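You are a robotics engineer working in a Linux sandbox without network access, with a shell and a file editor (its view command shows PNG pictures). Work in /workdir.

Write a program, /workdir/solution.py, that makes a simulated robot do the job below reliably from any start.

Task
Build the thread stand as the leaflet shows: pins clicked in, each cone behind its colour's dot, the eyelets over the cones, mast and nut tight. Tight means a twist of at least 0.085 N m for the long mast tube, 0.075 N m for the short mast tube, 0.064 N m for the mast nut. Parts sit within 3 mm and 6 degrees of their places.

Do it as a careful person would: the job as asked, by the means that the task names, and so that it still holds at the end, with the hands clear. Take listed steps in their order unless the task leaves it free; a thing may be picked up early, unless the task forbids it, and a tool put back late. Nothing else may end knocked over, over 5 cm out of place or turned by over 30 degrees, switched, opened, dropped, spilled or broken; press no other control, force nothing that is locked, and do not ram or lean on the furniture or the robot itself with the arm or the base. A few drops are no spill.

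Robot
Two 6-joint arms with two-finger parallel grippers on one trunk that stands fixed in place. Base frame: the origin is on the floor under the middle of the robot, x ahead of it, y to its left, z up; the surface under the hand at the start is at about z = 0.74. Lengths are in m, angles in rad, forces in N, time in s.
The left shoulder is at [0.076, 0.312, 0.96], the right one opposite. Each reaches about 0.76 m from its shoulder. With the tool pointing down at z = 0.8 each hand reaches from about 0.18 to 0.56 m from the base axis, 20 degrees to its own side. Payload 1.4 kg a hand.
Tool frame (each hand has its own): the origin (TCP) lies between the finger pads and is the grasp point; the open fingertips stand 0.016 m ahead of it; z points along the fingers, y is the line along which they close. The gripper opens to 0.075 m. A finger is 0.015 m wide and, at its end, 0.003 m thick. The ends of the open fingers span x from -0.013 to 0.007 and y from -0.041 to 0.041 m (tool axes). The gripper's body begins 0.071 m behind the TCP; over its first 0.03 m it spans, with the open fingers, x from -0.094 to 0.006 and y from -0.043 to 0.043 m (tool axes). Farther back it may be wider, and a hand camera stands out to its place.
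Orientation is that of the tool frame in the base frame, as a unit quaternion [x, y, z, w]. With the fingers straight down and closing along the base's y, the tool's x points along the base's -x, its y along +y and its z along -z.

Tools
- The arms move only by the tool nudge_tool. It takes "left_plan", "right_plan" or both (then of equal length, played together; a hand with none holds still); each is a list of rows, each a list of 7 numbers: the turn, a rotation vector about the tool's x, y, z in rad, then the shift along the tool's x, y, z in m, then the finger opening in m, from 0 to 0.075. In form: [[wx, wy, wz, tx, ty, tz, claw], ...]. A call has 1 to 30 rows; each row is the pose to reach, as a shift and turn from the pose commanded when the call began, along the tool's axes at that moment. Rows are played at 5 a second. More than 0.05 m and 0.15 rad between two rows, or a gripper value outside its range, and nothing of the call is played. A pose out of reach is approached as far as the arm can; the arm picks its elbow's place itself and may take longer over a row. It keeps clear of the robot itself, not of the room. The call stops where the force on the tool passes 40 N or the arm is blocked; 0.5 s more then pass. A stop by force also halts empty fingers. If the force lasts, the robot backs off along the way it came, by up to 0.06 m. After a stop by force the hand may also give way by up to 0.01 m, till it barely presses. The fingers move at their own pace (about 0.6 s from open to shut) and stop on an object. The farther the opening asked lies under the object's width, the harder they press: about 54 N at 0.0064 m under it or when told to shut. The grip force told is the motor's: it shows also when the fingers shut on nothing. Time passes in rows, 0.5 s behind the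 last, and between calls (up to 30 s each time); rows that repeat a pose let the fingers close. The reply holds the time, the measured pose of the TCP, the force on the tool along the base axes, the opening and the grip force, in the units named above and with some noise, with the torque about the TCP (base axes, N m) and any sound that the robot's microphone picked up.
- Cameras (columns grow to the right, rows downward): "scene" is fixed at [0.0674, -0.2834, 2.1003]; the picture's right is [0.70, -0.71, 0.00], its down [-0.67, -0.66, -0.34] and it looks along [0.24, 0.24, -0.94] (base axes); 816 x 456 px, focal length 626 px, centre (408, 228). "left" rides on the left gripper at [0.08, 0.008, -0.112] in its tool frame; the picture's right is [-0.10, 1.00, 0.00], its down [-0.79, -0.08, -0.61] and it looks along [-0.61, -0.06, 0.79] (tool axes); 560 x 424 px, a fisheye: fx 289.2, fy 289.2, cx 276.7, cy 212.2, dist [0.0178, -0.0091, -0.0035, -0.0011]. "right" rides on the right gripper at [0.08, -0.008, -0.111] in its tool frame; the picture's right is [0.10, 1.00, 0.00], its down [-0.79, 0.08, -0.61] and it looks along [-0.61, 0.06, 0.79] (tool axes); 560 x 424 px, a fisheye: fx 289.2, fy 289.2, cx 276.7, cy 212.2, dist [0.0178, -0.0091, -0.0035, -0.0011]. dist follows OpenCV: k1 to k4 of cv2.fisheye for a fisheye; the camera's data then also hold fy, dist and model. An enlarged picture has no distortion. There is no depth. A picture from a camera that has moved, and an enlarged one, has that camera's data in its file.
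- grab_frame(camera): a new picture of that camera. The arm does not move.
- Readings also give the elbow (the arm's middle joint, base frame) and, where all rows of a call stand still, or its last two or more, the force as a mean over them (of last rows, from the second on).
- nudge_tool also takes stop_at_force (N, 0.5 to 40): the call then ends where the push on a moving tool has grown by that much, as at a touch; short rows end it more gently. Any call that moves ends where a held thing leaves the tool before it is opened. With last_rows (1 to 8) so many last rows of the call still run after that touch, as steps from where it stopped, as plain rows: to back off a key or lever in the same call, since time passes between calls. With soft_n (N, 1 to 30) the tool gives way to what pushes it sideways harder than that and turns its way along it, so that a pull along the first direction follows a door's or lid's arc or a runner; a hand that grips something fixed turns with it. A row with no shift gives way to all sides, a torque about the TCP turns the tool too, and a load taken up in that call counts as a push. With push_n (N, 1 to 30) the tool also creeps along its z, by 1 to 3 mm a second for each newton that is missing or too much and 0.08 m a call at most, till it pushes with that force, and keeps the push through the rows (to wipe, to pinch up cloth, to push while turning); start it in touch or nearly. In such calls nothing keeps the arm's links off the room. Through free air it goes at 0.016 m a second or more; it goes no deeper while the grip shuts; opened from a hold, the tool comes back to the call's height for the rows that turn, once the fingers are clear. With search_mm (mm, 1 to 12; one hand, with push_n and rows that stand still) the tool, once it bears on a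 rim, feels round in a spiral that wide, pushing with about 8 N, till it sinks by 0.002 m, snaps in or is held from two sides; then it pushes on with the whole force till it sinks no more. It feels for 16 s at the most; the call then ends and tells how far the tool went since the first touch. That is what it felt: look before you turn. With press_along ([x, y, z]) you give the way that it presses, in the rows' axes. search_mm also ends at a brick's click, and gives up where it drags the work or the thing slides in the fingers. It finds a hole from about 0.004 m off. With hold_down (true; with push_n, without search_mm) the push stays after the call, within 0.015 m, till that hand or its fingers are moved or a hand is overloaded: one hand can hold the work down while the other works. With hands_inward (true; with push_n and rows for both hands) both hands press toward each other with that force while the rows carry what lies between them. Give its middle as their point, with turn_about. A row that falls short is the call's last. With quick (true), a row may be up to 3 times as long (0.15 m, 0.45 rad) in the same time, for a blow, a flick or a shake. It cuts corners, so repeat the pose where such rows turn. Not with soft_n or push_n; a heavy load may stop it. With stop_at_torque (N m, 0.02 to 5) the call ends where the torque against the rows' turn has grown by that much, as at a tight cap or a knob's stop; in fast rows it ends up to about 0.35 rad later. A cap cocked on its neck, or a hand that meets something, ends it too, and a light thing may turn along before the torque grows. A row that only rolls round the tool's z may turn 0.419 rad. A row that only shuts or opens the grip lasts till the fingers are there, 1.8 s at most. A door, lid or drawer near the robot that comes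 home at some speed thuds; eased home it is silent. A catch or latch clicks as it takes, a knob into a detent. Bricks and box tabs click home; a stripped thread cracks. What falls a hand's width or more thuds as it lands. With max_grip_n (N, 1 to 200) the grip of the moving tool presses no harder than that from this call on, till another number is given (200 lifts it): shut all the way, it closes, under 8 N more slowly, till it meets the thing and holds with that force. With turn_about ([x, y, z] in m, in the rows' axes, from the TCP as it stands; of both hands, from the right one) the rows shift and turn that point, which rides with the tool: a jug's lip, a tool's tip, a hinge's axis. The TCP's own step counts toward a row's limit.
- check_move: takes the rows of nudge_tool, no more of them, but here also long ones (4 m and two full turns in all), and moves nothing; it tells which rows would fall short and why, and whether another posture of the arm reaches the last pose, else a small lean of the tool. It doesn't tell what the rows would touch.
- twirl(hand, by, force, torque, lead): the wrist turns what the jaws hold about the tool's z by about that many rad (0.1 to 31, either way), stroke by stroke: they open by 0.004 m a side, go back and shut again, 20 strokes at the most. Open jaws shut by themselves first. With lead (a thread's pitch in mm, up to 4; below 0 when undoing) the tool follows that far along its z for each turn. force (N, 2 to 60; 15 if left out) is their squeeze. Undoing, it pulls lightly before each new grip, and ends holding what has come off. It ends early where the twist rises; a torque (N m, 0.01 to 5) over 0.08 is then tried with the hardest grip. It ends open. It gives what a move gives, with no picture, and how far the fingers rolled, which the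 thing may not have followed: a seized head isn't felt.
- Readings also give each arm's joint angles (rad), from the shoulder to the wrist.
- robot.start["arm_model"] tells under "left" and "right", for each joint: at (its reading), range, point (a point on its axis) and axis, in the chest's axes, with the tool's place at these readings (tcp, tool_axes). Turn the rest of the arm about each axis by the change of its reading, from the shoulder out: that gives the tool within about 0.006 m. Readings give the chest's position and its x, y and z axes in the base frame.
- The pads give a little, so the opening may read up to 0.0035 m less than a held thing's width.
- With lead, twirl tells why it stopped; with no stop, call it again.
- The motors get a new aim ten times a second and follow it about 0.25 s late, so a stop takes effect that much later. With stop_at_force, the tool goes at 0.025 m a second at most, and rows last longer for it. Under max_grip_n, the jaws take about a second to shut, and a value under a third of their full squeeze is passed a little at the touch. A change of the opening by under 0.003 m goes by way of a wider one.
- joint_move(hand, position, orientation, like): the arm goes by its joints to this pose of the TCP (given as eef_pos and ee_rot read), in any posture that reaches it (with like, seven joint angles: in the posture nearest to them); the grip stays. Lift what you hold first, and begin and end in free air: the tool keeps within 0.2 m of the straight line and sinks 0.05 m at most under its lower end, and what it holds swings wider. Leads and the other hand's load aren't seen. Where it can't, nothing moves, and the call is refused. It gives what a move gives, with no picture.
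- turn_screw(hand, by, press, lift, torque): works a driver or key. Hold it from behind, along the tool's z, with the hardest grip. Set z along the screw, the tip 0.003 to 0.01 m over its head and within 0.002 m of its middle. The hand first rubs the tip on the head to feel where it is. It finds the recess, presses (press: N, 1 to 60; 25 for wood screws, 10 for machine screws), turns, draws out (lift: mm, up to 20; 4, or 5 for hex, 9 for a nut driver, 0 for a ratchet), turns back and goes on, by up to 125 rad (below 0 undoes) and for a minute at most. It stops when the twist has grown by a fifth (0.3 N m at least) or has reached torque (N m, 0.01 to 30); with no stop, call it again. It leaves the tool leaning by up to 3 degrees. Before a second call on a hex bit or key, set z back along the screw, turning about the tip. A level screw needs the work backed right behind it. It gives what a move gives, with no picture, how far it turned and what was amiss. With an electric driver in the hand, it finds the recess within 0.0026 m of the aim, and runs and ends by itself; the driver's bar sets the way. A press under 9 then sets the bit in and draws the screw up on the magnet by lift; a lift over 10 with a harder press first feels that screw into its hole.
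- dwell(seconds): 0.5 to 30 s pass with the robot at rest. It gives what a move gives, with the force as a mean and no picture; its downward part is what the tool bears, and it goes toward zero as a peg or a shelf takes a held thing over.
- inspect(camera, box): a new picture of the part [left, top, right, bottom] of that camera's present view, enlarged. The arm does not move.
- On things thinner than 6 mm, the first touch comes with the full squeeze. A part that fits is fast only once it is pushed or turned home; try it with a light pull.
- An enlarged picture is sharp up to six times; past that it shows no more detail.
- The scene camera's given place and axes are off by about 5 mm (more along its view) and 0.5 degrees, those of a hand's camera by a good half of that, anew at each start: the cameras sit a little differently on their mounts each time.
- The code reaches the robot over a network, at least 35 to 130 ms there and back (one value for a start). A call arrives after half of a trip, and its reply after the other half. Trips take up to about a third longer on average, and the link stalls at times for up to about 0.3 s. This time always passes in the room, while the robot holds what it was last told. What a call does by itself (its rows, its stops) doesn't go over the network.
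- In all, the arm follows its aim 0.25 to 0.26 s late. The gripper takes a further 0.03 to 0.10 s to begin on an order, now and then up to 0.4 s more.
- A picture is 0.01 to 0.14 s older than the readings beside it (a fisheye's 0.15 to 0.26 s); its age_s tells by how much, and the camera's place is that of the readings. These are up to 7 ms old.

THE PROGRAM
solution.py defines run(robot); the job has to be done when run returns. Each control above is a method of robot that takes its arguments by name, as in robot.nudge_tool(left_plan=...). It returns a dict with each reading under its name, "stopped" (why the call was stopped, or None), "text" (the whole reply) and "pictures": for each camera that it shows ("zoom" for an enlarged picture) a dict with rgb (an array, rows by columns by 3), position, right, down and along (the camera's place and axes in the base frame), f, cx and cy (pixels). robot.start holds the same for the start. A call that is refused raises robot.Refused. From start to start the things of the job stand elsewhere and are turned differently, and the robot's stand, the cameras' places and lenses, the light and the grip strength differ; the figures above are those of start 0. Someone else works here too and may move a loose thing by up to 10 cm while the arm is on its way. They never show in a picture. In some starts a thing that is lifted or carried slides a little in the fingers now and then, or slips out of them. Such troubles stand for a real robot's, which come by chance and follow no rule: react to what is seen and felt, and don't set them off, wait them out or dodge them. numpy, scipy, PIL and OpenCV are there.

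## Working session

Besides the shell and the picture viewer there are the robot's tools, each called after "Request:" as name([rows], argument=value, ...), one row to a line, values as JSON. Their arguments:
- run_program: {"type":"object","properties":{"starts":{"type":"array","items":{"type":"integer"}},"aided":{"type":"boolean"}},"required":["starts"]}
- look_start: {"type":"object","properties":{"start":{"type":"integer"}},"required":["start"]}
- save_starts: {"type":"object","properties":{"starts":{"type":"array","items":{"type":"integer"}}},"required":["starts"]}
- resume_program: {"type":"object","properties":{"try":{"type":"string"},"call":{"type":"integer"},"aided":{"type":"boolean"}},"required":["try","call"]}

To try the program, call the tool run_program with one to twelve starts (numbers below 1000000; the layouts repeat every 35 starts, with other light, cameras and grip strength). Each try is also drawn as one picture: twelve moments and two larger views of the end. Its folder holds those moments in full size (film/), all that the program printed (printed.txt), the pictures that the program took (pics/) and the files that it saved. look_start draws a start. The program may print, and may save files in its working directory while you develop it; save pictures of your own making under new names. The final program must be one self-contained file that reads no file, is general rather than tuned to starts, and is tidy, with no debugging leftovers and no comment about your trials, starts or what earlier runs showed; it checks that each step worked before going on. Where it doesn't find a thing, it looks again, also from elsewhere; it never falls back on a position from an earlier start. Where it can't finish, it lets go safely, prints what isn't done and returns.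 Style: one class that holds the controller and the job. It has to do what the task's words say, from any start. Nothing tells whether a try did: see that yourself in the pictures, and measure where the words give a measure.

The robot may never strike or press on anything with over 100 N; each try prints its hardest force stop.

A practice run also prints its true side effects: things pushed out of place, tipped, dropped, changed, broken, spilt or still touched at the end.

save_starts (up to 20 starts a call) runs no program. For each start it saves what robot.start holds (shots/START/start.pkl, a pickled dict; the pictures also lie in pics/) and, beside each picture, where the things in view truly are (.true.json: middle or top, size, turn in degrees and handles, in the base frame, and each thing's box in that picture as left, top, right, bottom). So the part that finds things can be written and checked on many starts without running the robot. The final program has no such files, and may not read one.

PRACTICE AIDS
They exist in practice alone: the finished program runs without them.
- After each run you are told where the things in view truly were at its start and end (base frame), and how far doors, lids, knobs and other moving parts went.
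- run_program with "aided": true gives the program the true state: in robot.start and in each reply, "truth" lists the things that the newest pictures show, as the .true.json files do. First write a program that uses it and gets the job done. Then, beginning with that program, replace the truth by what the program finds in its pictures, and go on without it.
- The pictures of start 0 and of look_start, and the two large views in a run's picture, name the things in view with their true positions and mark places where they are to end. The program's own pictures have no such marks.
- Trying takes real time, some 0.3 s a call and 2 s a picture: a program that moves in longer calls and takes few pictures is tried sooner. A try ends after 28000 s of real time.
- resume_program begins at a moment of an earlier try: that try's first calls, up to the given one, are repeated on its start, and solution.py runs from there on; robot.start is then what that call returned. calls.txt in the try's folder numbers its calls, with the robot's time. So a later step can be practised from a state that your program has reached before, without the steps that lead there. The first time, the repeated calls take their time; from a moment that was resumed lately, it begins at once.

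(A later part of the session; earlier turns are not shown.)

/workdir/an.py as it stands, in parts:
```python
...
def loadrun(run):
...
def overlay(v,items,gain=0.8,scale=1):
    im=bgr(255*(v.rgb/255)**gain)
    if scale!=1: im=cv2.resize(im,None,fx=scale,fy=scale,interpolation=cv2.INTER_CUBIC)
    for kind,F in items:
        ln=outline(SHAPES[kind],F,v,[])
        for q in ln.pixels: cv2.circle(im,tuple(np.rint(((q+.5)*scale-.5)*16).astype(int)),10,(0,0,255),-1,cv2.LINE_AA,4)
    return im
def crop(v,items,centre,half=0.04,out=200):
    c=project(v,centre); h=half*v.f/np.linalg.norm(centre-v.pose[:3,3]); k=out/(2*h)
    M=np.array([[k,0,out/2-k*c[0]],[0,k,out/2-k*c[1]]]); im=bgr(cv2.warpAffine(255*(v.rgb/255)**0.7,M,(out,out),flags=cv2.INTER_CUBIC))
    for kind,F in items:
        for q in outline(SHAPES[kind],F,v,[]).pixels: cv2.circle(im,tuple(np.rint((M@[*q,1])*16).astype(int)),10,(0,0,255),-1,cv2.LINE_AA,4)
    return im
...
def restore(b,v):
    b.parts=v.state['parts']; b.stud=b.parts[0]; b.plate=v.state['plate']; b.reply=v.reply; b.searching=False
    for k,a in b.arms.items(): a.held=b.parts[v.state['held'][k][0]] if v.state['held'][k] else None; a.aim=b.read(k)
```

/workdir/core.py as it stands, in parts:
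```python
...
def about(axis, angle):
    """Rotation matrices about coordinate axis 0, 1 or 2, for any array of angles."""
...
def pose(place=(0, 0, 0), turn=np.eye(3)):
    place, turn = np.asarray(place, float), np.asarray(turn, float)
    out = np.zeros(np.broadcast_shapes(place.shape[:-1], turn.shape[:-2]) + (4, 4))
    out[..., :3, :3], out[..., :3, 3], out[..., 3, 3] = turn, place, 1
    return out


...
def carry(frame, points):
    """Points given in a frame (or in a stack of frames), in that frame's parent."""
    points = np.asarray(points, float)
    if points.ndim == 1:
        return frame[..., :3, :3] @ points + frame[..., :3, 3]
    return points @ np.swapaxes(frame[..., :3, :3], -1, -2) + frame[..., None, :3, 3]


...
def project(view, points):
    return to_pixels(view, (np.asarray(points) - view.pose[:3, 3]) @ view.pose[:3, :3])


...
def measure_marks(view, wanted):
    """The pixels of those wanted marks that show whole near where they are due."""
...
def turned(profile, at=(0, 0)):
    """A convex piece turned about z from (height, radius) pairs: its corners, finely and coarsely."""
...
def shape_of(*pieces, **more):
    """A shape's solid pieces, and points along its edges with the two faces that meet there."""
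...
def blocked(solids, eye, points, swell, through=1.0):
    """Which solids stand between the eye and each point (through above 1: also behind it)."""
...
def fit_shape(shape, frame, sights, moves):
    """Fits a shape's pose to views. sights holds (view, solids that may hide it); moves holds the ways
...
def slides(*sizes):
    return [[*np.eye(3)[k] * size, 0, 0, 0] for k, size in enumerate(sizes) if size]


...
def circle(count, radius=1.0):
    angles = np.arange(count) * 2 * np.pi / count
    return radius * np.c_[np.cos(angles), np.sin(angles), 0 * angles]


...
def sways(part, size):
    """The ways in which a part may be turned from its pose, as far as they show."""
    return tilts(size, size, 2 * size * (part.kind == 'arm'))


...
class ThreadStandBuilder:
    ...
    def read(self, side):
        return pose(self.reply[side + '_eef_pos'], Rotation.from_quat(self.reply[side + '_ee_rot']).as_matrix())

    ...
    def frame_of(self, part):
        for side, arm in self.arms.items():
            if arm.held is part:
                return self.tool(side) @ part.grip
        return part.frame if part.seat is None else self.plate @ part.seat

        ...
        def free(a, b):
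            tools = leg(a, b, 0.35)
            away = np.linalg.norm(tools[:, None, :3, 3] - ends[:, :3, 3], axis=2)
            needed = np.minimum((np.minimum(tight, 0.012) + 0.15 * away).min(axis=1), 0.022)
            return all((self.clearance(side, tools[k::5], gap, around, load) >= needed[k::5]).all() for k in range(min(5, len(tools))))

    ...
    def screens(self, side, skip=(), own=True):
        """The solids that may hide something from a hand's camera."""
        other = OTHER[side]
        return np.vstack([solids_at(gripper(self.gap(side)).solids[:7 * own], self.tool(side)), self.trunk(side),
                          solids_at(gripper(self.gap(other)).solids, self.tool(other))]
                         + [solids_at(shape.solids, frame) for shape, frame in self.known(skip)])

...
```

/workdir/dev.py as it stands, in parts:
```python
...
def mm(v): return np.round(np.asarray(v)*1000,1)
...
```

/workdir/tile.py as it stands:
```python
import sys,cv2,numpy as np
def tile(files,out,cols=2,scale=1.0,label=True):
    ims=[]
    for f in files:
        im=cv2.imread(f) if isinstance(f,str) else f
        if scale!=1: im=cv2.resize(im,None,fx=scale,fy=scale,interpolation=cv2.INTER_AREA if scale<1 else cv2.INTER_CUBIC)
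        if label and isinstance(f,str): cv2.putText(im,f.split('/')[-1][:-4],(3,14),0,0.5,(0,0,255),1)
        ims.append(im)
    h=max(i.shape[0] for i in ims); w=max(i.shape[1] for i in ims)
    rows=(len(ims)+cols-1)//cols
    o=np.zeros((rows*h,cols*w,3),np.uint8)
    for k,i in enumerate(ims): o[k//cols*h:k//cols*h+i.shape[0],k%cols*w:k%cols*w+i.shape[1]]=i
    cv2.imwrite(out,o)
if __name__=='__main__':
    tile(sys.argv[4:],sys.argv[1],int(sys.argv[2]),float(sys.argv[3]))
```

View /workdir/start0/pics/000_scene.png

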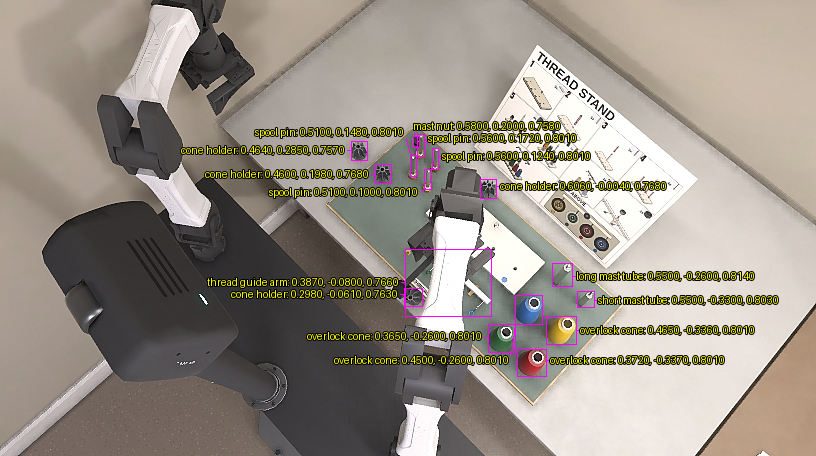

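```bash
cd /workdir; for s in 100 110 116 118; do echo == $s; grep -v -E "^   (feed|peek|marks|guide)" runs/022_start$s/out.txt | cut -c1-200 | awk 'NR>1' | grep -v -E "^  (hover|shut)|heard" | tail -32; done
```

```text
== 100
   held 2 ([1.3, 2.6, -0.9], [-0.6, -0.7], 0.63, 83) ([1.3, 2.6, -0.9], [-0.6, -0.7], 0.63, 83) TRUE [1.4 4.5 0.2] tilt 1 yaw -141
   held 1 ([0.3, 0.4, 0.0], [-0.1, -1.1], 0.67, 49) ([0.3, -0.6, -0.5], [-0.2, -2.3], 0.68, 49) TRUE [ 1.8  7.1 -0.7] tilt 1 yaw -142
   held 2 ([-0.4, 0.8, -0.3], [-0.2, 1.1], 0.63, 84) ([-0.4, 0.8, -0.3], [-0.2, 1.2], 0.63, 84) TRUE [ 2.8  5.2 -0.2] tilt 0 yaw -143
  seen left [ 0.2 -1.8  3.7] [0.1 0.6 0. ] 0.67 103 TRUE [ 2.3 -1.5  0.5] tilt 2 yaw -143
  seen right [ 0.2 -1.6 -0.9] [ 1.6  0.5 -0. ] 0.57 182 TRUE [ 2.3 -1.5  0.5] tilt 2 yaw -143
pin t 206.8 call 131 left lean 45 1.2 
  pick left at [ 57.3 252.  -16.5] axis [-0.  0.  1.] fit [ 1.7 -2.6 -1. ] 0.61 105
   held 2 ([0.5, 3.2, -0.2], [0.0, -0.1], 0.58, 138) ([0.5, 3.2, -0.2], [0.0, -0.1], 0.58, 138) TRUE [ 1.1  2.5 -0.6] tilt 0 yaw -113
  seen left [-0.8 -1.6  2.8] [-0.   1.4  0. ] 0.66 103 TRUE [ 2.3 -0.5  0.5] tilt 2 yaw -113
pin t 250.3 call 165 left lean 45 1.3 
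  pick left at [  7.3 180.  -16.5] axis [-0. -0.  1.] fit [-1.3  1.9 -0.3] 0.63 103
   held 2 ([1.1, -0.0, -0.1], [0.0, -0.9], 0.62, 76) ([1.1, -0.0, -0.1], [0.0, -0.9], 0.62, 76) TRUE [ 1.   0.3 -0.7] tilt 1 yaw -140
  seen left [1.2 0.1 1.7] [-1.1  1.2 -0. ] 0.7 102 TRUE [2.3 0.5 0.5] tilt 2 yaw -141
pin t 291.6 call 199 left lean 45 1.1 
  pick left at [ 57.3 204.  -16.5] axis [0. 0. 1.] fit [-0.4  1.9 -0.1] 0.47 105
   !! call 208 t 303.0 stopped in row 3 (left hand): the held thing left the tool; the commanded pose is now the measured one
Traceback (most recent call last):
  File "/workdir/dev.py", line 67, in session
    try: fn(b)
         ~~^^^
  File "solution.py", line 8, in job
    b.fit_part(e)
    ~~~~~~~~~~^^^
  File "/workdir/core.py", line 1764, in fit_part
    self.find_again(part, place)
    ~~~~~~~~~~~~~~~^^^^^^^^^^^^^
  File "/workdir/core.py", line 1373, in find_again
    self.park(side)
    ~~~~~~~~~^^^^^^
  File "/workdir/core.py", line 1128, in park
    raise RuntimeError('the %s hand could not get out of the way' % side)
RuntimeError: the left hand could not get out of the way
== 110
   held 2 ([-0.3, -0.5, 1.0], [0.1, -1.4], 0.49, 102) ([-0.2, -0.5, 1.0], [-0.3, -1.4], 0.48, 102) TRUE [-0.7  0.4 -1. ] tilt 1 yaw -90
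  seen left [ 2.2 -1.8 -4.2] [ 1.  -0.6  0. ] 0.39 62 TRUE [2.3 0.5 0. ] tilt 1 yaw -90
  seen right [ 1.4 -2.  -2.2] [-0.2  2.2 -0. ] 0.34 119 TRUE [2.3 0.5 0. ] tilt 1 yaw -90
  seen right [-0.2 -3.1  0.7] [-0.4  1.4 -0. ] 0.23 176 TRUE [2.3 0.5 0. ] tilt 1 yaw -90
   cand 0 holder None [ -65. -159.   -0.] 103 0.31
   cand 0 holder None [ -68. -225.    0.] 104 0.26
   cand 0 holder None [ -42. -215.    5.] 31 0.21
   cand 1 holder None [ -65. -159.   -0.] 103 0.31
   cand 1 holder None [ -68. -225.    0.] 104 0.26
   cand 2 holder None [ -65. -159.   -0.] 103 0.31
   cand 2 holder None [ -68. -225.    0.] 104 0.26
   cand 2 holder None [ -42. -215.    5.] 31 0.21
   cand 3 holder None [ -69. -225.    5.] 37 0.28
   cand 4 holder None [ -68. -225.    3.] 13 0.32
   cand 5 holder None [ -58. -216.    1.] 112 0.28
   cand 5 holder None [  2. 153.   1.] 98 0.18
Traceback (most recent call last):
  File "/workdir/dev.py", line 67, in session
    try: fn(b)
         ~~^^^
  File "solution.py", line 8, in job
    b.fit_part(e)
    ~~~~~~~~~~^^^
  File "/workdir/core.py", line 1770, in fit_part
    self.find_again(part, due[:3, 3])
    ~~~~~~~~~~~~~~~^^^^^^^^^^^^^^^^^^
  File "/workdir/core.py", line 1375, in find_again
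    self.search(self.survey(table_cells(0.03, place, 0.13)), table_cells(0.005, place, 0.16))
    ~~~~~~~~~~~^^^^^^^^^^^^^^^^^^^^^^^^^^^^^^^^^^^^^^^^^^^^^^^^^^^^^^^^^^^^^^^^^^^^^^^^^^^^^^
  File "/workdir/core.py", line 1364, in search
    raise RuntimeError('a %s is not to be found' % kind)
RuntimeError: a holder is not to be found
== 116
  seen left [3.3 0.8 1. ] [-1.8  0.8 -0. ] 0.4 54 TRUE [ 1.3 -0.5  0. ] tilt 0 yaw 163
  seen right [2.3 4.1 3.7] [-2.2  0.4 -0. ] 0.32 111 TRUE [ 1.3 -0.5  0. ] tilt 0 yaw 163
  seen right [ 1.9  2.8 -6.1] [-0.6 -1.   0. ] 0.28 175 TRUE [ 1.3 -0.5  0. ] tilt 0 yaw 163
   cand 0 holder None [ -62. -138.   17.] 95 0.2
   cand 0 holder None [68. 70. 14.] 100 0.19
   cand 1 holder None [-158. -305.   -1.] 102 0.36
   cand 1 holder None [ -61. -157.   -0.] 103 0.28
   cand 2 holder None [-158. -305.   -1.] 102 0.36
   cand 2 holder None [ -61. -157.   -0.] 103 0.28
   cand 3 holder None [-157. -303.   -0.] 93 0.3
   cand 3 holder None [ -58. -218.   -1.] 98 0.27
   cand 3 holder None [ -6. 152.   7.] 106 0.19
   cand 4 holder None [-157. -303.   -0.] 93 0.3
   cand 4 holder None [ -2. 153.   6.] 99 0.19
   cand 5 holder None [-153. -303.    0.] 92 0.28
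   cand 5 holder None [ -64. -220.   -1.] 104 0.26
Traceback (most recent call last):
  File "/workdir/dev.py", line 67, in session
    try: fn(b)
         ~~^^^
  File "solution.py", line 8, in job
    b.fit_part(e)
    ~~~~~~~~~~^^^
  File "/workdir/core.py", line 1770, in fit_part
    self.find_again(part, due[:3, 3])
    ~~~~~~~~~~~~~~~^^^^^^^^^^^^^^^^^^
  File "/workdir/core.py", line 1375, in find_again
    self.search(self.survey(table_cells(0.03, place, 0.13)), table_cells(0.005, place, 0.16))
    ~~~~~~~~~~~^^^^^^^^^^^^^^^^^^^^^^^^^^^^^^^^^^^^^^^^^^^^^^^^^^^^^^^^^^^^^^^^^^^^^^^^^^^^^^
  File "/workdir/core.py", line 1364, in search
    raise RuntimeError('a %s is not to be found' % kind)
RuntimeError: a holder is not to be found
== 118
  seen right [-0.6 -0.8  3. ] [-0.4  0.4 -0. ] 0.33 181 TRUE [ 1.3 -0.5  0. ] tilt 1 yaw 54
   cand 0 holder None [ -67. -159.   -1.] 95 0.27
   cand 0 holder None [-132. -166.    6.] 34 0.25
   cand 0 holder None [ -60. -107.   13.] 109 0.19
   cand 1 holder None [ -67. -159.   -1.] 95 0.27
   cand 1 holder None [-132. -166.    6.] 34 0.25
   cand 1 holder None [ -60. -107.   13.] 109 0.19
   cand 2 holder None [ -67. -159.   -1.] 95 0.27
   cand 2 holder None [-132. -166.    6.] 34 0.25
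   cand 2 holder None [ -60. -107.   13.] 109 0.19
   cand 3 holder None [-139. -224.    0.] 104 0.4
   cand 3 holder None [-159. -302.   -1.] 96 0.25
   cand 4 holder None [-142. -224.    1.] 109 0.41
   cand 4 holder None [ 13. 154.   3.] 87 0.24
   cand 5 holder None [-147. -226.   -0.] 173 0.36
   cand 5 holder None [-168. -300.   -1.] 0 0.18
Traceback (most recent call last):
  File "/workdir/dev.py", line 67, in session
    try: fn(b)
         ~~^^^
  File "solution.py", line 8, in job
    b.fit_part(e)
    ~~~~~~~~~~^^^
  File "/workdir/core.py", line 1770, in fit_part
    self.find_again(part, due[:3, 3])
    ~~~~~~~~~~~~~~~^^^^^^^^^^^^^^^^^^
  File "/workdir/core.py", line 1375, in find_again
    self.search(self.survey(table_cells(0.03, place, 0.13)), table_cells(0.005, place, 0.16))
    ~~~~~~~~~~~^^^^^^^^^^^^^^^^^^^^^^^^^^^^^^^^^^^^^^^^^^^^^^^^^^^^^^^^^^^^^^^^^^^^^^^^^^^^^^
  File "/workdir/core.py", line 1364, in search
    raise RuntimeError('a %s is not to be found' % kind)
RuntimeError: a holder is not to be found
```

```bash
cd /workdir; cat > /tmp/a.py <<'E'
import sys; sys.path.insert(0,'/workdir')
from an import *
ims=[]
for r in ('022_start110','022_start116','022_start118'):
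    b,V,L=loadrun(r)
    # zoomed views after a holder was seated
    Z=[v for v in V if not v.whole and any(p.kind=='holder' and p.seat is not None for p in v.state['parts']) and not any(v.state['held'].values())]
    for v in Z[-3:]:
        restore(b,v); p=[p for p in b.parts if p.kind=='holder' and p.seat is not None]; p=max(p,key=lambda p:p.seat[1,3])
        F=b.frame_of(p); fit=fit_shape(SHAPES['holder'],F,[(v,b.screens(v.side,[p]))],slides(0.002,0.002,0.004)+sways(p,0.02))
        print(r,v.n,v.side,v.rgb.shape,round(v.f),mm(fit.frame[:3,3]-F[:3,3]),round(fit.share,2),round(fit.seen))
        ims.append(crop(v,[('holder',fit.frame)],carry(F,SHAPES['holder'].middle),0.035,330))
tile(ims,'/tmp/o.png',3)
E
python /tmp/a.py
```

```text
022_start110 223 left (560, 560, 3) 1222 [ 2.2 -1.8 -4.2] 0.39 62
022_start110 226 right (560, 560, 3) 1138 [ 0.7 -2.3  0. ] 0.32 57
022_start110 228 right (560, 560, 3) 1142 [-0.8 -1.8  1.1] 0.42 58
022_start116 262 left (560, 560, 3) 1228 [3.3 0.8 1. ] 0.4 54
022_start116 265 right (560, 560, 3) 1144 [ 1.1 -0.3 -0.6] 0.31 58
022_start116 267 right (560, 560, 3) 1223 [ 0.8  3.1 -3.5] 0.47 62
022_start118 213 left (560, 560, 3) 1222 [-0.6  0.7  5.2] 0.41 60
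022_start118 216 right (560, 560, 3) 1132 [-1.7 -0.1 -1.5] 0.27 58
022_start118 218 right (560, 560, 3) 1217 [ 2.7 -0.8  2. ] 0.51 61
```

View /tmp/o.png

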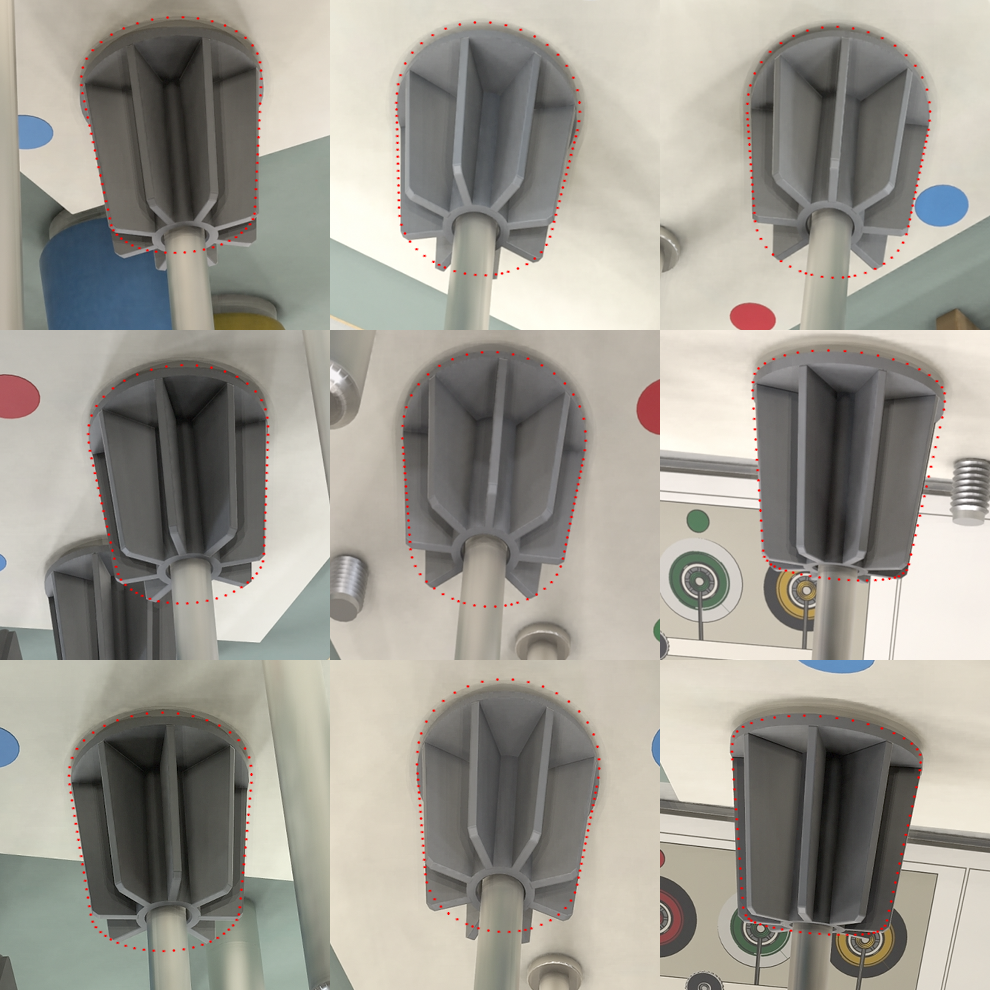

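```bash
cd /workdir; ls runs/022_start100 runs/022_start100/film; tail -8 runs/022_start100/calls.txt | cut -c1-250; tail -22 runs/022_start100/out.txt | head -8; cat > /tmp/a.py <<'E'
import sys; sys.path.insert(0,'/workdir')
from an import *
b,V,L=loadrun('022_start100')
for n,a,r in L[-8:]:
    print(n,{k:(len(v) if isinstance(v,list) else v) for k,v in a.items()},r.get('t'),r.get('left_eef_pos'),r.get('left_finger_gap'),r.get('left_finger_force'),r.get('stopped'),r.get('heard'))
print(L[-1][2]['text'][:1500])
print([ (t['name'],t['centre'],t['tilt']) for t in L[-1][2].get('truth',[]) if 'pin' in t['name']])
E
python /tmp/a.py; cat runs/022_start100/printed.txt | head
```

```text
runs/022_start100:
calls.txt
e0.pkl
film
film.png
log.pkl
out.txt
pics
printed.txt
solution.py

runs/022_start100/film:
00_0s.png
01_22s.png
02_46s.png
03_65s.png
04_84s.png
05_103s.png
06_132s.png
07_161s.png
08_192s.png
09_227s.png
10_270s.png
11_303s.png
201 294.9 s inspect
202 296.2 s nudge_tool
203 297.1 s nudge_tool
204 298.1 s nudge_tool
205 299.1 s nudge_tool
206 300.4 s nudge_tool
207 301.8 s nudge_tool
208 303.0 s nudge_tool
   feed -2.0  [-0.8 -1.2 -0.3] [1.2 0.4] [-4.5, 2.7, 7.2]
  seen left [1.2 0.1 1.7] [-1.1  1.2 -0. ] 0.7 102 TRUE [2.3 0.5 0.5] tilt 2 yaw -141
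pin t 291.6 call 199 left lean 45 1.1 
  pick left at [ 57.3 204.  -16.5] axis [0. 0. 1.] fit [-0.4  1.9 -0.1] 0.47 105
  shut 6.8 60.2 [ 0.   0.9 -1. ] TRUE [ 2.2 -1.1  1.1] tilt 1 yaw -90
   !! call 208 t 303.0 stopped in row 3 (left hand): the held thing left the tool; the commanded pose is now the measured one
Traceback (most recent call last):
  File "/workdir/dev.py", line 67, in session
inspect {'camera': 'left', 'box': 4} None None None None None None
nudge_tool {'left_plan': 3} 296.2 [0.4598, 0.2254, 0.8395] 0.0296 0.0 None None
nudge_tool {'left_plan': 2} 297.1 [0.4607, 0.2227, 0.8363] 0.0296 0.1 None None
nudge_tool {'left_plan': 2} 298.1 [0.46, 0.2216, 0.8345] 0.0296 0.0 None None
nudge_tool {'left_plan': 2} 299.1 [0.4604, 0.222, 0.8344] 0.0296 0.0 None None
nudge_tool {'left_plan': 3, 'max_grip_n': 200} 300.4 [0.461, 0.2229, 0.8338] 0.0068 60.2 None None
nudge_tool {'left_plan': 4} 301.8 [0.4611, 0.2222, 0.867] 0.0 0.0 None None
nudge_tool {'left_plan': 14} 303.0 [0.4541, 0.2387, 0.8814] 0.0 46.5 stopped in row 3 (left hand): the held thing left the tool; the commanded pose is now the measured one None
t: 303.0
left_eef_pos: [0.4541, 0.2387, 0.8814]
left_ee_rot: [0.569, 0.74, -0.215, 0.287]
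left_force: [-3.0, -0.7, 0.3]
left_wrist_torque: [0.02, 0.02, -0.01]
left_finger_gap: 0.0
left_finger_force: 46.5
left_joint angles: [-0.038, 0.405, 0.0, 1.796, 0.735, 0.862, -1.272]
left_elbow: [0.1843, 0.3072, 1.2025]
right_eef_pos: [0.2707, -0.3708, 1.0405]
right_ee_rot: [0.1, 0.99, -0.014, 0.1]
right_force: [0.8, 0.3, 0.0]
right_wrist_torque: [0.02, 0.0, 0.01]
right_finger_gap: 0.0752
right_finger_force: 0.0
right_joint angles: [-0.312, -0.18, 0.0, 1.73, 1.388, 1.557, -0.108]
right_elbow: [0.0312, -0.2938, 1.2179]
left joints allow a turn about the tool's z of: [0.698, -3.491]
chest position: [0.0001, -0.0002, 0.96]
chest axes: [[1.0, 0.0, -0.0001], [0.0, 1.0, 0.0], [0.0001, 0.0, 1.0]]
stopped in row 3 (left hand): the held thing left the tool; the commanded pose is now the measured one
[('spool pin', [0.405, 0.053, 0.807], 2), ('spool pin', [0.405, -0.079, 0.807], 1), ('spool pin', [0.46, 0.224, 0.801], 0), ('spool pin', [0.405, -0.013, 0.807], 1)]
```

```bash
cd /workdir; python - <<'E'
import cv2
im=cv2.imread('runs/022_start100/film.png'); print(im.shape)
im=cv2.imread('runs/022_start100/film/11_303s.png'); print(im.shape)
E
grep -l "left the tool" runs/*/out.txt runs/*/printed.txt 2>/dev/null
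```

```text
(1000, 1280, 3)
(400, 640, 3)
runs/022_start100/out.txt
```

View /workdir/runs/022_start100/film.png

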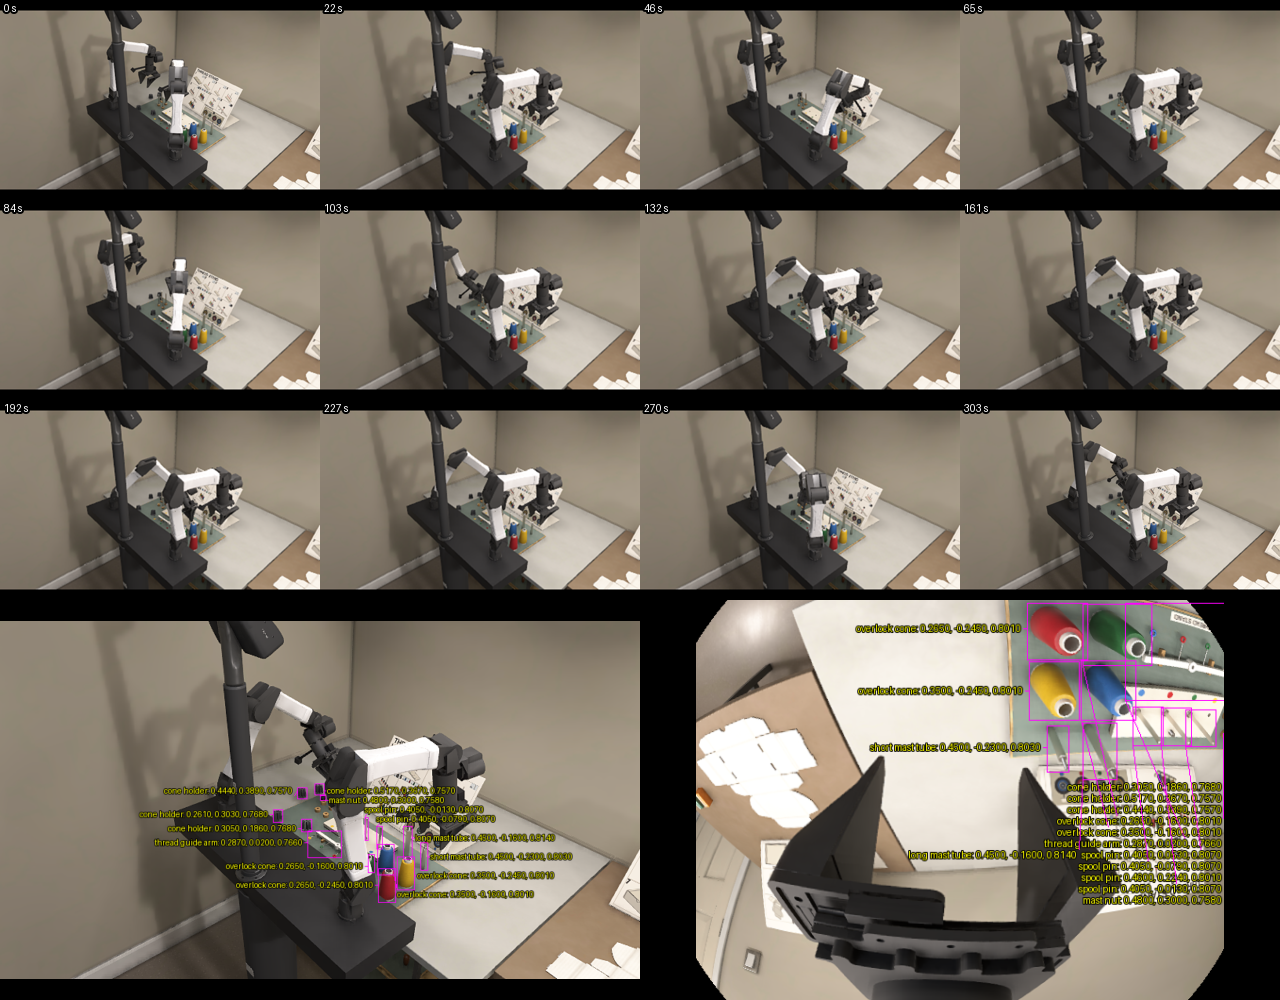

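```bash
cd /workdir
cat > /tmp/a.py <<'E'
import sys; sys.path.insert(0,'/workdir')
from an import *
def holder(r0=18.5,r1=14.6,t=0.9,top=34):
    def blade(a):
        c=np.array([(s*r,y,z) for z,r in ((2,r0),(top,r1)) for s in (1,-1) for y in (t,-t)],float)@about(2,a).T
        return c,c
    return shape_of(turned([(0,19),(2,19)]),*[blade(k*np.pi/4) for k in range(4)],shade=1)
def fitfin(S,F,sights,moves):
    return max((fit_shape(S,F@pose(turn=about(2,a*DEG)),sights,moves+[[0,0,0,*F[:3,2]*0.06]]) for a in (-18,-9,0,9,18)),key=lambda f:f.score)
cases=[]
for r in ('022_start110','022_start116','022_start118'):
    b,V,L=loadrun(r)
    Z=[v for v in V if not v.whole and any(p.kind=='holder' and p.seat is not None for p in v.state['parts']) and not any(v.state['held'].values())]
    for v in Z[-3:]:
        restore(b,v); p=[p for p in b.parts if p.kind=='holder' and p.seat is not None]; p=max(p,key=lambda p:p.seat[1,3])
        cases.append((v,b.frame_of(p),b.screens(v.side,[p]),p))
for kw in (dict(),dict(r0=19,r1=15),dict(r0=18,r1=14.5),dict(r0=19,r1=14),dict(r0=18.5,r1=14),dict(r0=18.5,r1=15.2)):
    S=holder(**kw); SHAPES['h']=S; ims=[]; out=[]; t0=time.time()
    for v,F,sc,p in cases:
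        fit=fitfin(S,F,[(v,sc)],slides(0.002,0.002,0.004)+sways(p,0.02)); out.append(round(fit.share,2))
        ims.append(crop(v,[('h',fit.frame)],carry(F,SHAPES['holder'].middle),0.035,330))
    print(kw,np.array(out),np.mean(out),time.time()-t0)
    if not kw: tile(ims,'/tmp/o.png',3)
E
python /tmp/a.py
```

```text
{} [0.47 0.56 0.58 0.49 0.5  0.62 0.57 0.51 0.64] 0.5488888888888889 2.377025842666626
{'r0': 19, 'r1': 15} [0.44 0.62 0.62 0.54 0.53 0.55 0.6  0.56 0.72] 0.5755555555555556 2.2358317375183105
{'r0': 18, 'r1': 14.5} [0.43 0.52 0.54 0.41 0.44 0.59 0.48 0.45 0.6 ] 0.4955555555555555 2.223024845123291
{'r0': 19, 'r1': 14} [0.4  0.54 0.53 0.43 0.42 0.44 0.47 0.43 0.49] 0.461111111111111 2.282334327697754
{'r0': 18.5, 'r1': 14} [0.44 0.49 0.52 0.42 0.42 0.52 0.46 0.4  0.45] 0.4577777777777778 2.293978691101074
{'r0': 18.5, 'r1': 15.2} [0.44 0.55 0.56 0.56 0.48 0.59 0.59 0.52 0.66] 0.55 2.346952199935913
```

View /tmp/o.png

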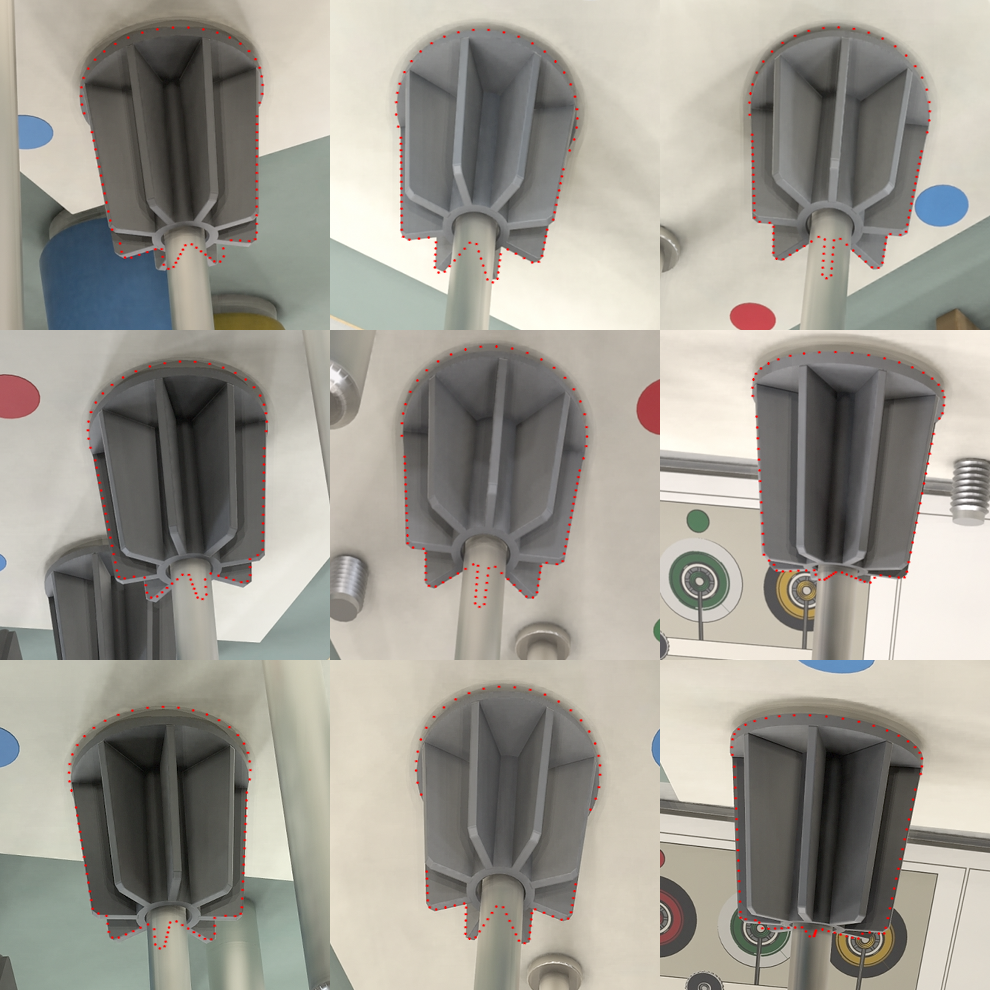

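```bash
cd /workdir; cat > /tmp/a2.py <<'E'
exec(open('/tmp/a.py').read().split('for kw in')[0].replace("def holder(r0=18.5,r1=14.6,t=0.9,top=34):","def holder(r0=19,r1=15,t=0.9,top=34,R=19,D=2):").replace("turned([(0,19),(2,19)])","turned([(0,R),(D,R)])").replace("((2,r0),(top,r1))","((D,r0),(top,r1))"))
base=dict(r0=19,r1=15,t=0.9,top=34,R=19,D=2)
def ev(kw):
    S=holder(**kw); return np.mean([fitfin(S,F,[(v,sc)],slides(0.002,0.002,0.004)+sways(p,0.02)).share for v,F,sc,p in cases])
best=ev(base)
for it in range(2):
  for k,d in (('top',0.5),('r1',0.3),('r0',0.3),('R',0.3),('D',0.5),('t',0.2)):
    for s in (1,-1):
        while True:
            kw=dict(base); kw[k]=round(kw[k]+s*d,2); e=ev(kw)
            if e>best: best,base=e,kw
            else: break
    print(k,base,round(best,3))
E
python /tmp/a2.py
```

```text
top {'r0': 19, 'r1': 15, 't': 0.9, 'top': 33.5, 'R': 19, 'D': 2} 0.582
r1 {'r0': 19, 'r1': 15, 't': 0.9, 'top': 33.5, 'R': 19, 'D': 2} 0.582
r0 {'r0': 18.7, 'r1': 15, 't': 0.9, 'top': 33.5, 'R': 19, 'D': 2} 0.584
R {'r0': 18.7, 'r1': 15, 't': 0.9, 'top': 33.5, 'R': 19, 'D': 2} 0.584
D {'r0': 18.7, 'r1': 15, 't': 0.9, 'top': 33.5, 'R': 19, 'D': 2} 0.584
t {'r0': 18.7, 'r1': 15, 't': 0.7, 'top': 33.5, 'R': 19, 'D': 2} 0.587
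top {'r0': 18.7, 'r1': 15, 't': 0.7, 'top': 33.5, 'R': 19, 'D': 2} 0.587
r1 {'r0': 18.7, 'r1': 15, 't': 0.7, 'top': 33.5, 'R': 19, 'D': 2} 0.587
r0 {'r0': 18.7, 'r1': 15, 't': 0.7, 'top': 33.5, 'R': 19, 'D': 2} 0.587
R {'r0': 18.7, 'r1': 15, 't': 0.7, 'top': 33.5, 'R': 19, 'D': 2} 0.587
D {'r0': 18.7, 'r1': 15, 't': 0.7, 'top': 33.5, 'R': 19, 'D': 2} 0.587
t {'r0': 18.7, 'r1': 15, 't': 0.7, 'top': 33.5, 'R': 19, 'D': 2} 0.587
```

```bash
cd /workdir; cut -c1-170 runs/022_start100/out.txt | sed -n 2,75p | grep -v -E "feed (25|21|18|16)\.0"; for s in 100 108 110 113 116 118; do echo $s; grep -A1 "heard snap" runs/022_start$s/out.txt | grep feed; done
```

```text
pin t 89.0 call 48 left lean 45 1.5 
  pick left at [  7.3 228.  -16.5] axis [-0. -0.  1.] fit [ 4.4 -1.2 -1.2] 0.61 102
  shut 5.3 60.1 [ 0.7 -0.5  0.5] TRUE [-2.7  2.   2.2] tilt 1 yaw -90
  hover 0.72 0.0 heading -90
   marks left [7, 3] [[0.6, -4.9, 0.0], [-0.2, -4.9, 0.0]]
   marks right [7, 3, 6, 2] [[-1.4, -0.7, 0.0], [-1.3, -0.4, -0.0], [-1.4, -0.8, 0.0], [-1.3, -0.4, 0.0]]
   held 2 ([1.3, 2.6, -0.9], [-0.6, -0.7], 0.63, 83) ([1.3, 2.6, -0.9], [-0.6, -0.7], 0.63, 83) TRUE [1.4 4.5 0.2] tilt 1 yaw -141
   feed 14.0  [-0.1  0.1 14.7] [-0.2 -0.3] [0.4, -0.5, 1.5]
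   feed 12.0  [-0.2  0.1 11.6] [-0.1 -0.3] [-1.5, -0.1, 0.7]
   feed 10.0  [-0.2 -0.7 10.9] [-0.1 -0.3] [-0.3, 0.9, 2.9]
   feed 8.0  [-0.2 -1.  10.5] [0. 0.] [0.2, 1.2, 3.8]
   peek 72 [   0.3 -103.3   48. ] TRUE [ 3.   6.3 -0. ] tilt 0 yaw -141
   feed 6.0  [ 0.1 -1.4 10. ] [-0.   0.2] [0.2, 2.7, 5.8]
   feed 6.0  [ 1.3 -6.2 10.9] [-0.   1.7] [1.6, -0.1, 4.9]
   feed 6.0  [ 3.3 -5.9 11.2] [-0.9  2.4] [1.7, -1.4, 2.8]
   feed 6.0  [ 1.7 -2.4 11.5] [-0.9  2.3] [2.2, -1.5, 2.6]
   peek 80 [   1.5 -102.9   49. ] TRUE [ 2.8  5.9 -1. ] tilt 2 yaw -143
  hover 0.73 0.0 heading -90
   marks left [] 
   held 1 ([0.3, 0.4, 0.0], [-0.1, -1.1], 0.67, 49) ([0.3, -0.6, -0.5], [-0.2, -2.3], 0.68, 49) TRUE [ 1.8  7.1 -0.7] tilt 1 yaw -142
   feed 14.0  [ 0.6 -1.  13.9] [-0.1 -0.5] [0.4, 1.0, 0.2]
   feed 12.0  [ 0.6 -0.3 12.8] [-0.  -0.5] [-0.1, 0.2, 1.1]
   feed 10.0  [ 0.  -0.5 11.2] [-0.1 -0.4] [-0.2, 0.7, 1.9]
   feed 8.0  [ 0.3 -0.2 10.8] [-0.1 -0.4] [0.0, 0.4, 4.1]
   peek 93 [  0.2 -98.1  48.3] TRUE [ 2.1  6.1 -0.3] tilt 0 yaw -142
   feed 6.0  [-0.3 -1.3 10.5] [ 0.  -0.1] [-0.5, 2.1, 4.9]
   feed 6.0  [ 1.1 -6.6 11. ] [-0.1  1.4] [1.7, -0.2, 4.2]
   feed 6.0  [ 2.8 -5.8 11.5] [-1.  2.] [2.1, -1.5, 3.2]
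   feed 6.0  [ 2.2 -1.4 11.4] [-1.   2.1] [2.4, -2.1, 1.8]
   peek 101 [  1.3 -97.2  48.9] TRUE [ 2.   6.2 -0.9] tilt 2 yaw -143
  hover 0.73 0.0 heading -90
   marks left [7, 3] [[-0.8, -6.5, 0.0], [-1.6, -6.4, 0.0]]
   marks right [7, 3, 6, 2] [[-1.2, -1.5, 0.0], [-1.0, -1.1, 0.0], [-1.0, -1.6, 0.0], [-1.1, -1.3, 0.0]]
   held 2 ([-0.4, 0.8, -0.3], [-0.2, 1.1], 0.63, 84) ([-0.4, 0.8, -0.3], [-0.2, 1.2], 0.63, 84) TRUE [ 2.8  5.2 -0.2] tilt 0 yaw -143
   feed 14.0  [-0.1  0.3 13.1] [ 0.4 -0.2] [-2.0, 0.8, 0.8]
   feed 12.0  [ 0.  -0.1 12.5] [0.4 0. ] [-1.3, 0.8, -0.1]
   feed 10.0  [ 0.2 -0.6 10.7] [0.4 0. ] [-0.7, 0.7, 1.6]
   feed 8.0  [ 1.  -0.2  9.9] [0.2 0.1] [-0.7, 1.8, 3.6]
   peek 117 [   0.3 -104.1   47.4] TRUE [2.  5.1 0.6] tilt 1 yaw -143
   feed 6.0  [ 0.1 -0.3  8.6] [0.4 0.3] [-0.4, 0.1, 2.8]
   feed 6.0 2 [-0.6 -0.3  5.7] [ 0.2 -0.2] [0.4, 0.5, 3.0]
   feed 4.7 3 [0.2 0.8 4.5] [ 0.2 -0.1] [-1.1, 0.9, 6.0]
   feed 3.5 4 [-0.5  0.1  3.3] [ 0.3 -0.3] [-2.4, 2.8, 7.9]
   feed 2.3 5 [-0.7  0.7  1.6] [ 0.6 -0.2] [0.1, 1.6, 11.2]
   heard snap call 123
   feed 0.6 6 [-0.8  0.8 -1.4] [ 0.7 -0.4] [0.7, 0.6, 7.9]
   peek 124 [  -1.1 -103.4   36.1] TRUE [3.4 4.4 1.9] tilt 2 yaw -143
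   feed -2.4  [-0.6 -0.8  0.1] [0.7 0. ] [-3.6, 4.8, 4.9]
  seen left [ 0.2 -1.8  3.7] [0.1 0.6 0. ] 0.67 103 TRUE [ 2.3 -1.5  0.5] tilt 2 yaw -143
  seen right [ 0.2 -1.6 -0.9] [ 1.6  0.5 -0. ] 0.57 182 TRUE [ 2.3 -1.5  0.5] tilt 2 yaw -143
pin t 206.8 call 131 left lean 45 1.2 
  pick left at [ 57.3 252.  -16.5] axis [-0.  0.  1.] fit [ 1.7 -2.6 -1. ] 0.61 105
  shut 5.9 60.2 [ 0.1  0.3 -0.5] TRUE [0.7 2.5 2. ] tilt 1 yaw -93
  hover 0.63 0.0 heading -90
   marks left [6, 2] [[0.3, -2.7, -0.0], [0.2, -2.9, -0.0]]
   marks right [6, 2, 5] [[-0.3, -1.2, 0.0], [-0.1, -0.8, 0.0], [-0.3, -1.2, 0.0]]
   held 2 ([0.5, 3.2, -0.2], [0.0, -0.1], 0.58, 138) ([0.5, 3.2, -0.2], [0.0, -0.1], 0.58, 138) TRUE [ 1.1  2.5 -0.6] tilt 0 yaw -113
   feed 14.0  [ 0.1 -0.2 13.7] [ 0.1 -0.1] [-0.7, -0.2, 0.3]
100
   feed 0.6 6 [-0.8  0.8 -1.4] [ 0.7 -0.4] [0.7, 0.6, 7.9]
   feed 0.9 5 [-1.   0.4 -0.9] [ 1. -0.] [-0.8, 0.7, 8.3]
   feed 0.8 6 [-1.6 -0.2 -1. ] [0.9 0.2] [-1.7, 1.0, 7.6]
108
   feed -1.2 5 [-1.7  0.9 -3.7] [ 1.  -0.2] [-1.2, 2.4, 12.9]
   feed -0.9 5 [-0.9  0.9 -2.6] [ 0.8 -0.3] [-0.4, 1.8, 11.7]
   feed 0.5 6 [-1.3  0.3 -2.3] [ 1.2 -0.2] [-3.5, 1.6, 9.4]
   feed -0.7 6 [-1.3  0.2 -2.5] [1.2 0.1] [-2.6, 1.4, 11.3]
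110
   feed 0.5 4 [-1.2  0.4 -2.1] [ 0.8 -0.3] [-0.2, 2.4, 11.5]
   feed -0.6 6.5 [-1.6  0.5 -2. ] [ 0.6 -0.4] [1.2, 1.6, 13.5]
   feed -0.8 6 [-1.   0.2 -2.1] [ 0.7 -0.2] [-1.6, 1.9, 11.0]
   feed -0.6 6 [-1.1  0.4 -1.9] [ 0.9 -0.2] [-2.3, 2.1, 10.9]
113
   feed -12.0 16.5 [ -4.5   1.9 -19.3] [5.7 0.3] [-2.7, 1.6, 25.9]
116
   feed 2.2 5.5 [-1.6  0.8 -2. ] [ 1.1 -0. ] [-0.6, 0.2, 9.3]
   feed 0.1 5 [-1.9  0.6 -2.4] [ 1.4 -0.1] [-2.2, 2.6, 11.8]
   feed -0.3 5 [-1.9  0.3 -2.2] [1.3 0. ] [-1.0, 2.7, 10.9]
   feed 0.9 6.5 [-1.5  2.  -2.3] [ 1.4 -0.4] [0.4, -0.9, 9.2]
118
   feed -0.7 10.0 [-3.4  2.4 -2.3] [2.6 1.2] [-2.7, 1.4, 19.6]
   feed -0.1 5 [-1.3  0.2 -1.9] [ 0.8 -0.3] [-0.3, 3.1, 12.4]
   feed 1.4 5 [-1.   0.2 -0.8] [ 0.5 -0.1] [-1.2, 0.9, 8.0]
   feed 1.1 6.5 [-1.6  0.3 -1.3] [ 0.4 -0.3] [2.5, 1.3, 10.0]
```

```bash
cd /workdir; cat > /tmp/s.py <<'E'
import re,sys,glob
for f in sys.argv[1:]:
    print(f); cur=None; out=[]
    for l in open(f):
        if re.match(r'^[a-z].* t \d',l) and 'call' in l: out.append([l.split(' t ')[0],''])
        elif l.startswith('  hover') and out: out[-1][1]+=' |h%s '%l.split()[-1]; last=None
        elif l.startswith('   held') and out: out[-1][1]+='v'+l.split()[1]+' '
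        elif l.startswith('   feed') and out:
            m=re.match(r'   feed (\S+) (\S*) ?\[(.*?)\]',l); h=m.group(1)
            if h==last and not m.group(2): out[-1][1]+='W'
            last=h
        elif 'heard' in l and out: out[-1][1]+='S'
    print('   '+'; '.join(a+b for a,b in out))
E
python /tmp/s.py runs/022_*/out.txt; sed -n 1,200p runs/022_start113/out.txt | cut -c1-150 | grep -n -E "^pin|held|marks" | head -30
```

```text
runs/022_start100/out.txt
   pin |h-90 v2 WWW |h-90 v1 WWW |h-90 v2 S; pin |h-90 v2 S; pin |h-90 v2 S; pin
runs/022_start108/out.txt
   pin |h-65 v2 S; pin |h-70 v2 S; pin |h-90 v2 S; pin |h-90 v2 S; holder; holder |h80 v2 ; holder |h0 v2 ; holder |h-65 v2 WWW; holder |h-90 v2 WW; blue cone |h65 v2 ; red cone |h80 v2 ; green cone |h70 v2 ; yellow cone |h65 v2 
runs/022_start110/out.txt
   pin |h-90 v2 S; pin |h-90 v2 S; pin |h-90 v2 S; pin |h-90 v2 S; holder; holder |h-70 v2  |h-110 v2 
runs/022_start113/out.txt
   pin |h-90 v1 S; pin |h-90 v1 W |h-90 v1 W |h-90 v1  |h-40 
runs/022_start116/out.txt
   pin |h-90 v2 S; pin |h-90 v2 S; pin |h-90 v2 S; pin |h-90 v2 S; holder |h-70 v2 W; holder; holder |h-70 v2 
runs/022_start118/out.txt
   pin |h-90 v1 WWS; pin |h-90 v2 S; pin |h-90 v2 S; pin |h-90 v2 S; holder |h-70 v2 
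3:pin t 79.0 call 44 left lean 45 1.5 
7:   marks left [] 
8:   held 1 ([-0.6, 2.2, -1.9], [0.2, -2.1], 0.64, 48) ([-0.7, 1.6, -2.3], [0.1, -3.8], 0.65, 45) TRUE [-3.9  3.1  5. ] tilt 1 yaw -141
42:pin t 241.6 call 136 left lean 45 1.4 
46:   marks left [] 
47:   held 1 ([-0.4, 1.4, 1.1], [0.7, -0.8], 0.48, 44) ([-0.3, 2.4, -2.0], [0.4, -2.8], 0.61, 46) TRUE [-4.6  3.9  1.2] tilt 1 yaw -141
74:   marks left [] 
75:   held 1 ([-1.1, 4.1, -1.1], [1.6, -1.7], 0.64, 51) ([-0.6, 9.5, 1.4], [1.0, -11.1], 0.63, 50) TRUE [-3.7  0.8  4.7] tilt 8 yaw -143
105:   marks left [] 
106:   held 1 ([-0.9, 5.4, 1.4], [2.1, -4.2], 0.52, 53) ([0.2, 15.2, 7.8], [0.6, -23.0], 0.62, 52) TRUE [-4.7 -2.9  4. ] tilt 30 yaw -148
```

```bash
cd /workdir; cat > /tmp/a.py <<'E'
import sys; sys.path.insert(0,'/workdir')
from an import *
ims=[]
for r in ('022_start113','022_start118','022_start100'):
    b,V,L=loadrun(r); n=0
    for v in V:
        if not v.whole and v.state['held'][v.side]:
            restore(b,v); p=b.arms[v.side].held; F=b.frame_of(p)
            if p.kind!='pin' or not 0.012<F[2,3]<0.03: continue
            k=int(np.argmin(np.linalg.norm(HOLES-F[:3,3],axis=1)))
            marks=MARKS; free=~blocked(b.screens(v.side),v.pose[:3,3],marks+0.001*UP,0.002).any(axis=1)
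            want=[j for j in np.argsort(np.linalg.norm(marks-HOLES[k],axis=1))[:4] if free[j]]
            hits,px=measure_marks(v,want)
            if len(hits)==0 and n<1:
                n+=1; print(r,v.n,want,hits,mm(F[:3,3]),mm(v.pose[:3,3]))
                im=overlay(v,[('pin',F)])
                for q in project(v,MARKS): cv2.circle(im,tuple(np.rint(q).astype(int)),3,(255,0,255),-1)
                ims.append(im)
tile(ims,'/tmp/o.png',3,0.75)
E
python /tmp/a.py
```

```text
022_start113 54 [np.int64(7), np.int64(3), np.int64(6), np.int64(2)] [] [  0.7 -97.5  20.5] [ 8.4 37.3 92.8]
022_start118 53 [np.int64(7), np.int64(3), np.int64(6), np.int64(2)] [] [ -0.9 -97.6  18.6] [ 6.3 36.7 92.2]
022_start100 84 [np.int64(7), np.int64(3), np.int64(6), np.int64(2)] [] [ -0.7 -97.6  19.2] [ 8.3 35.2 90.9]
```

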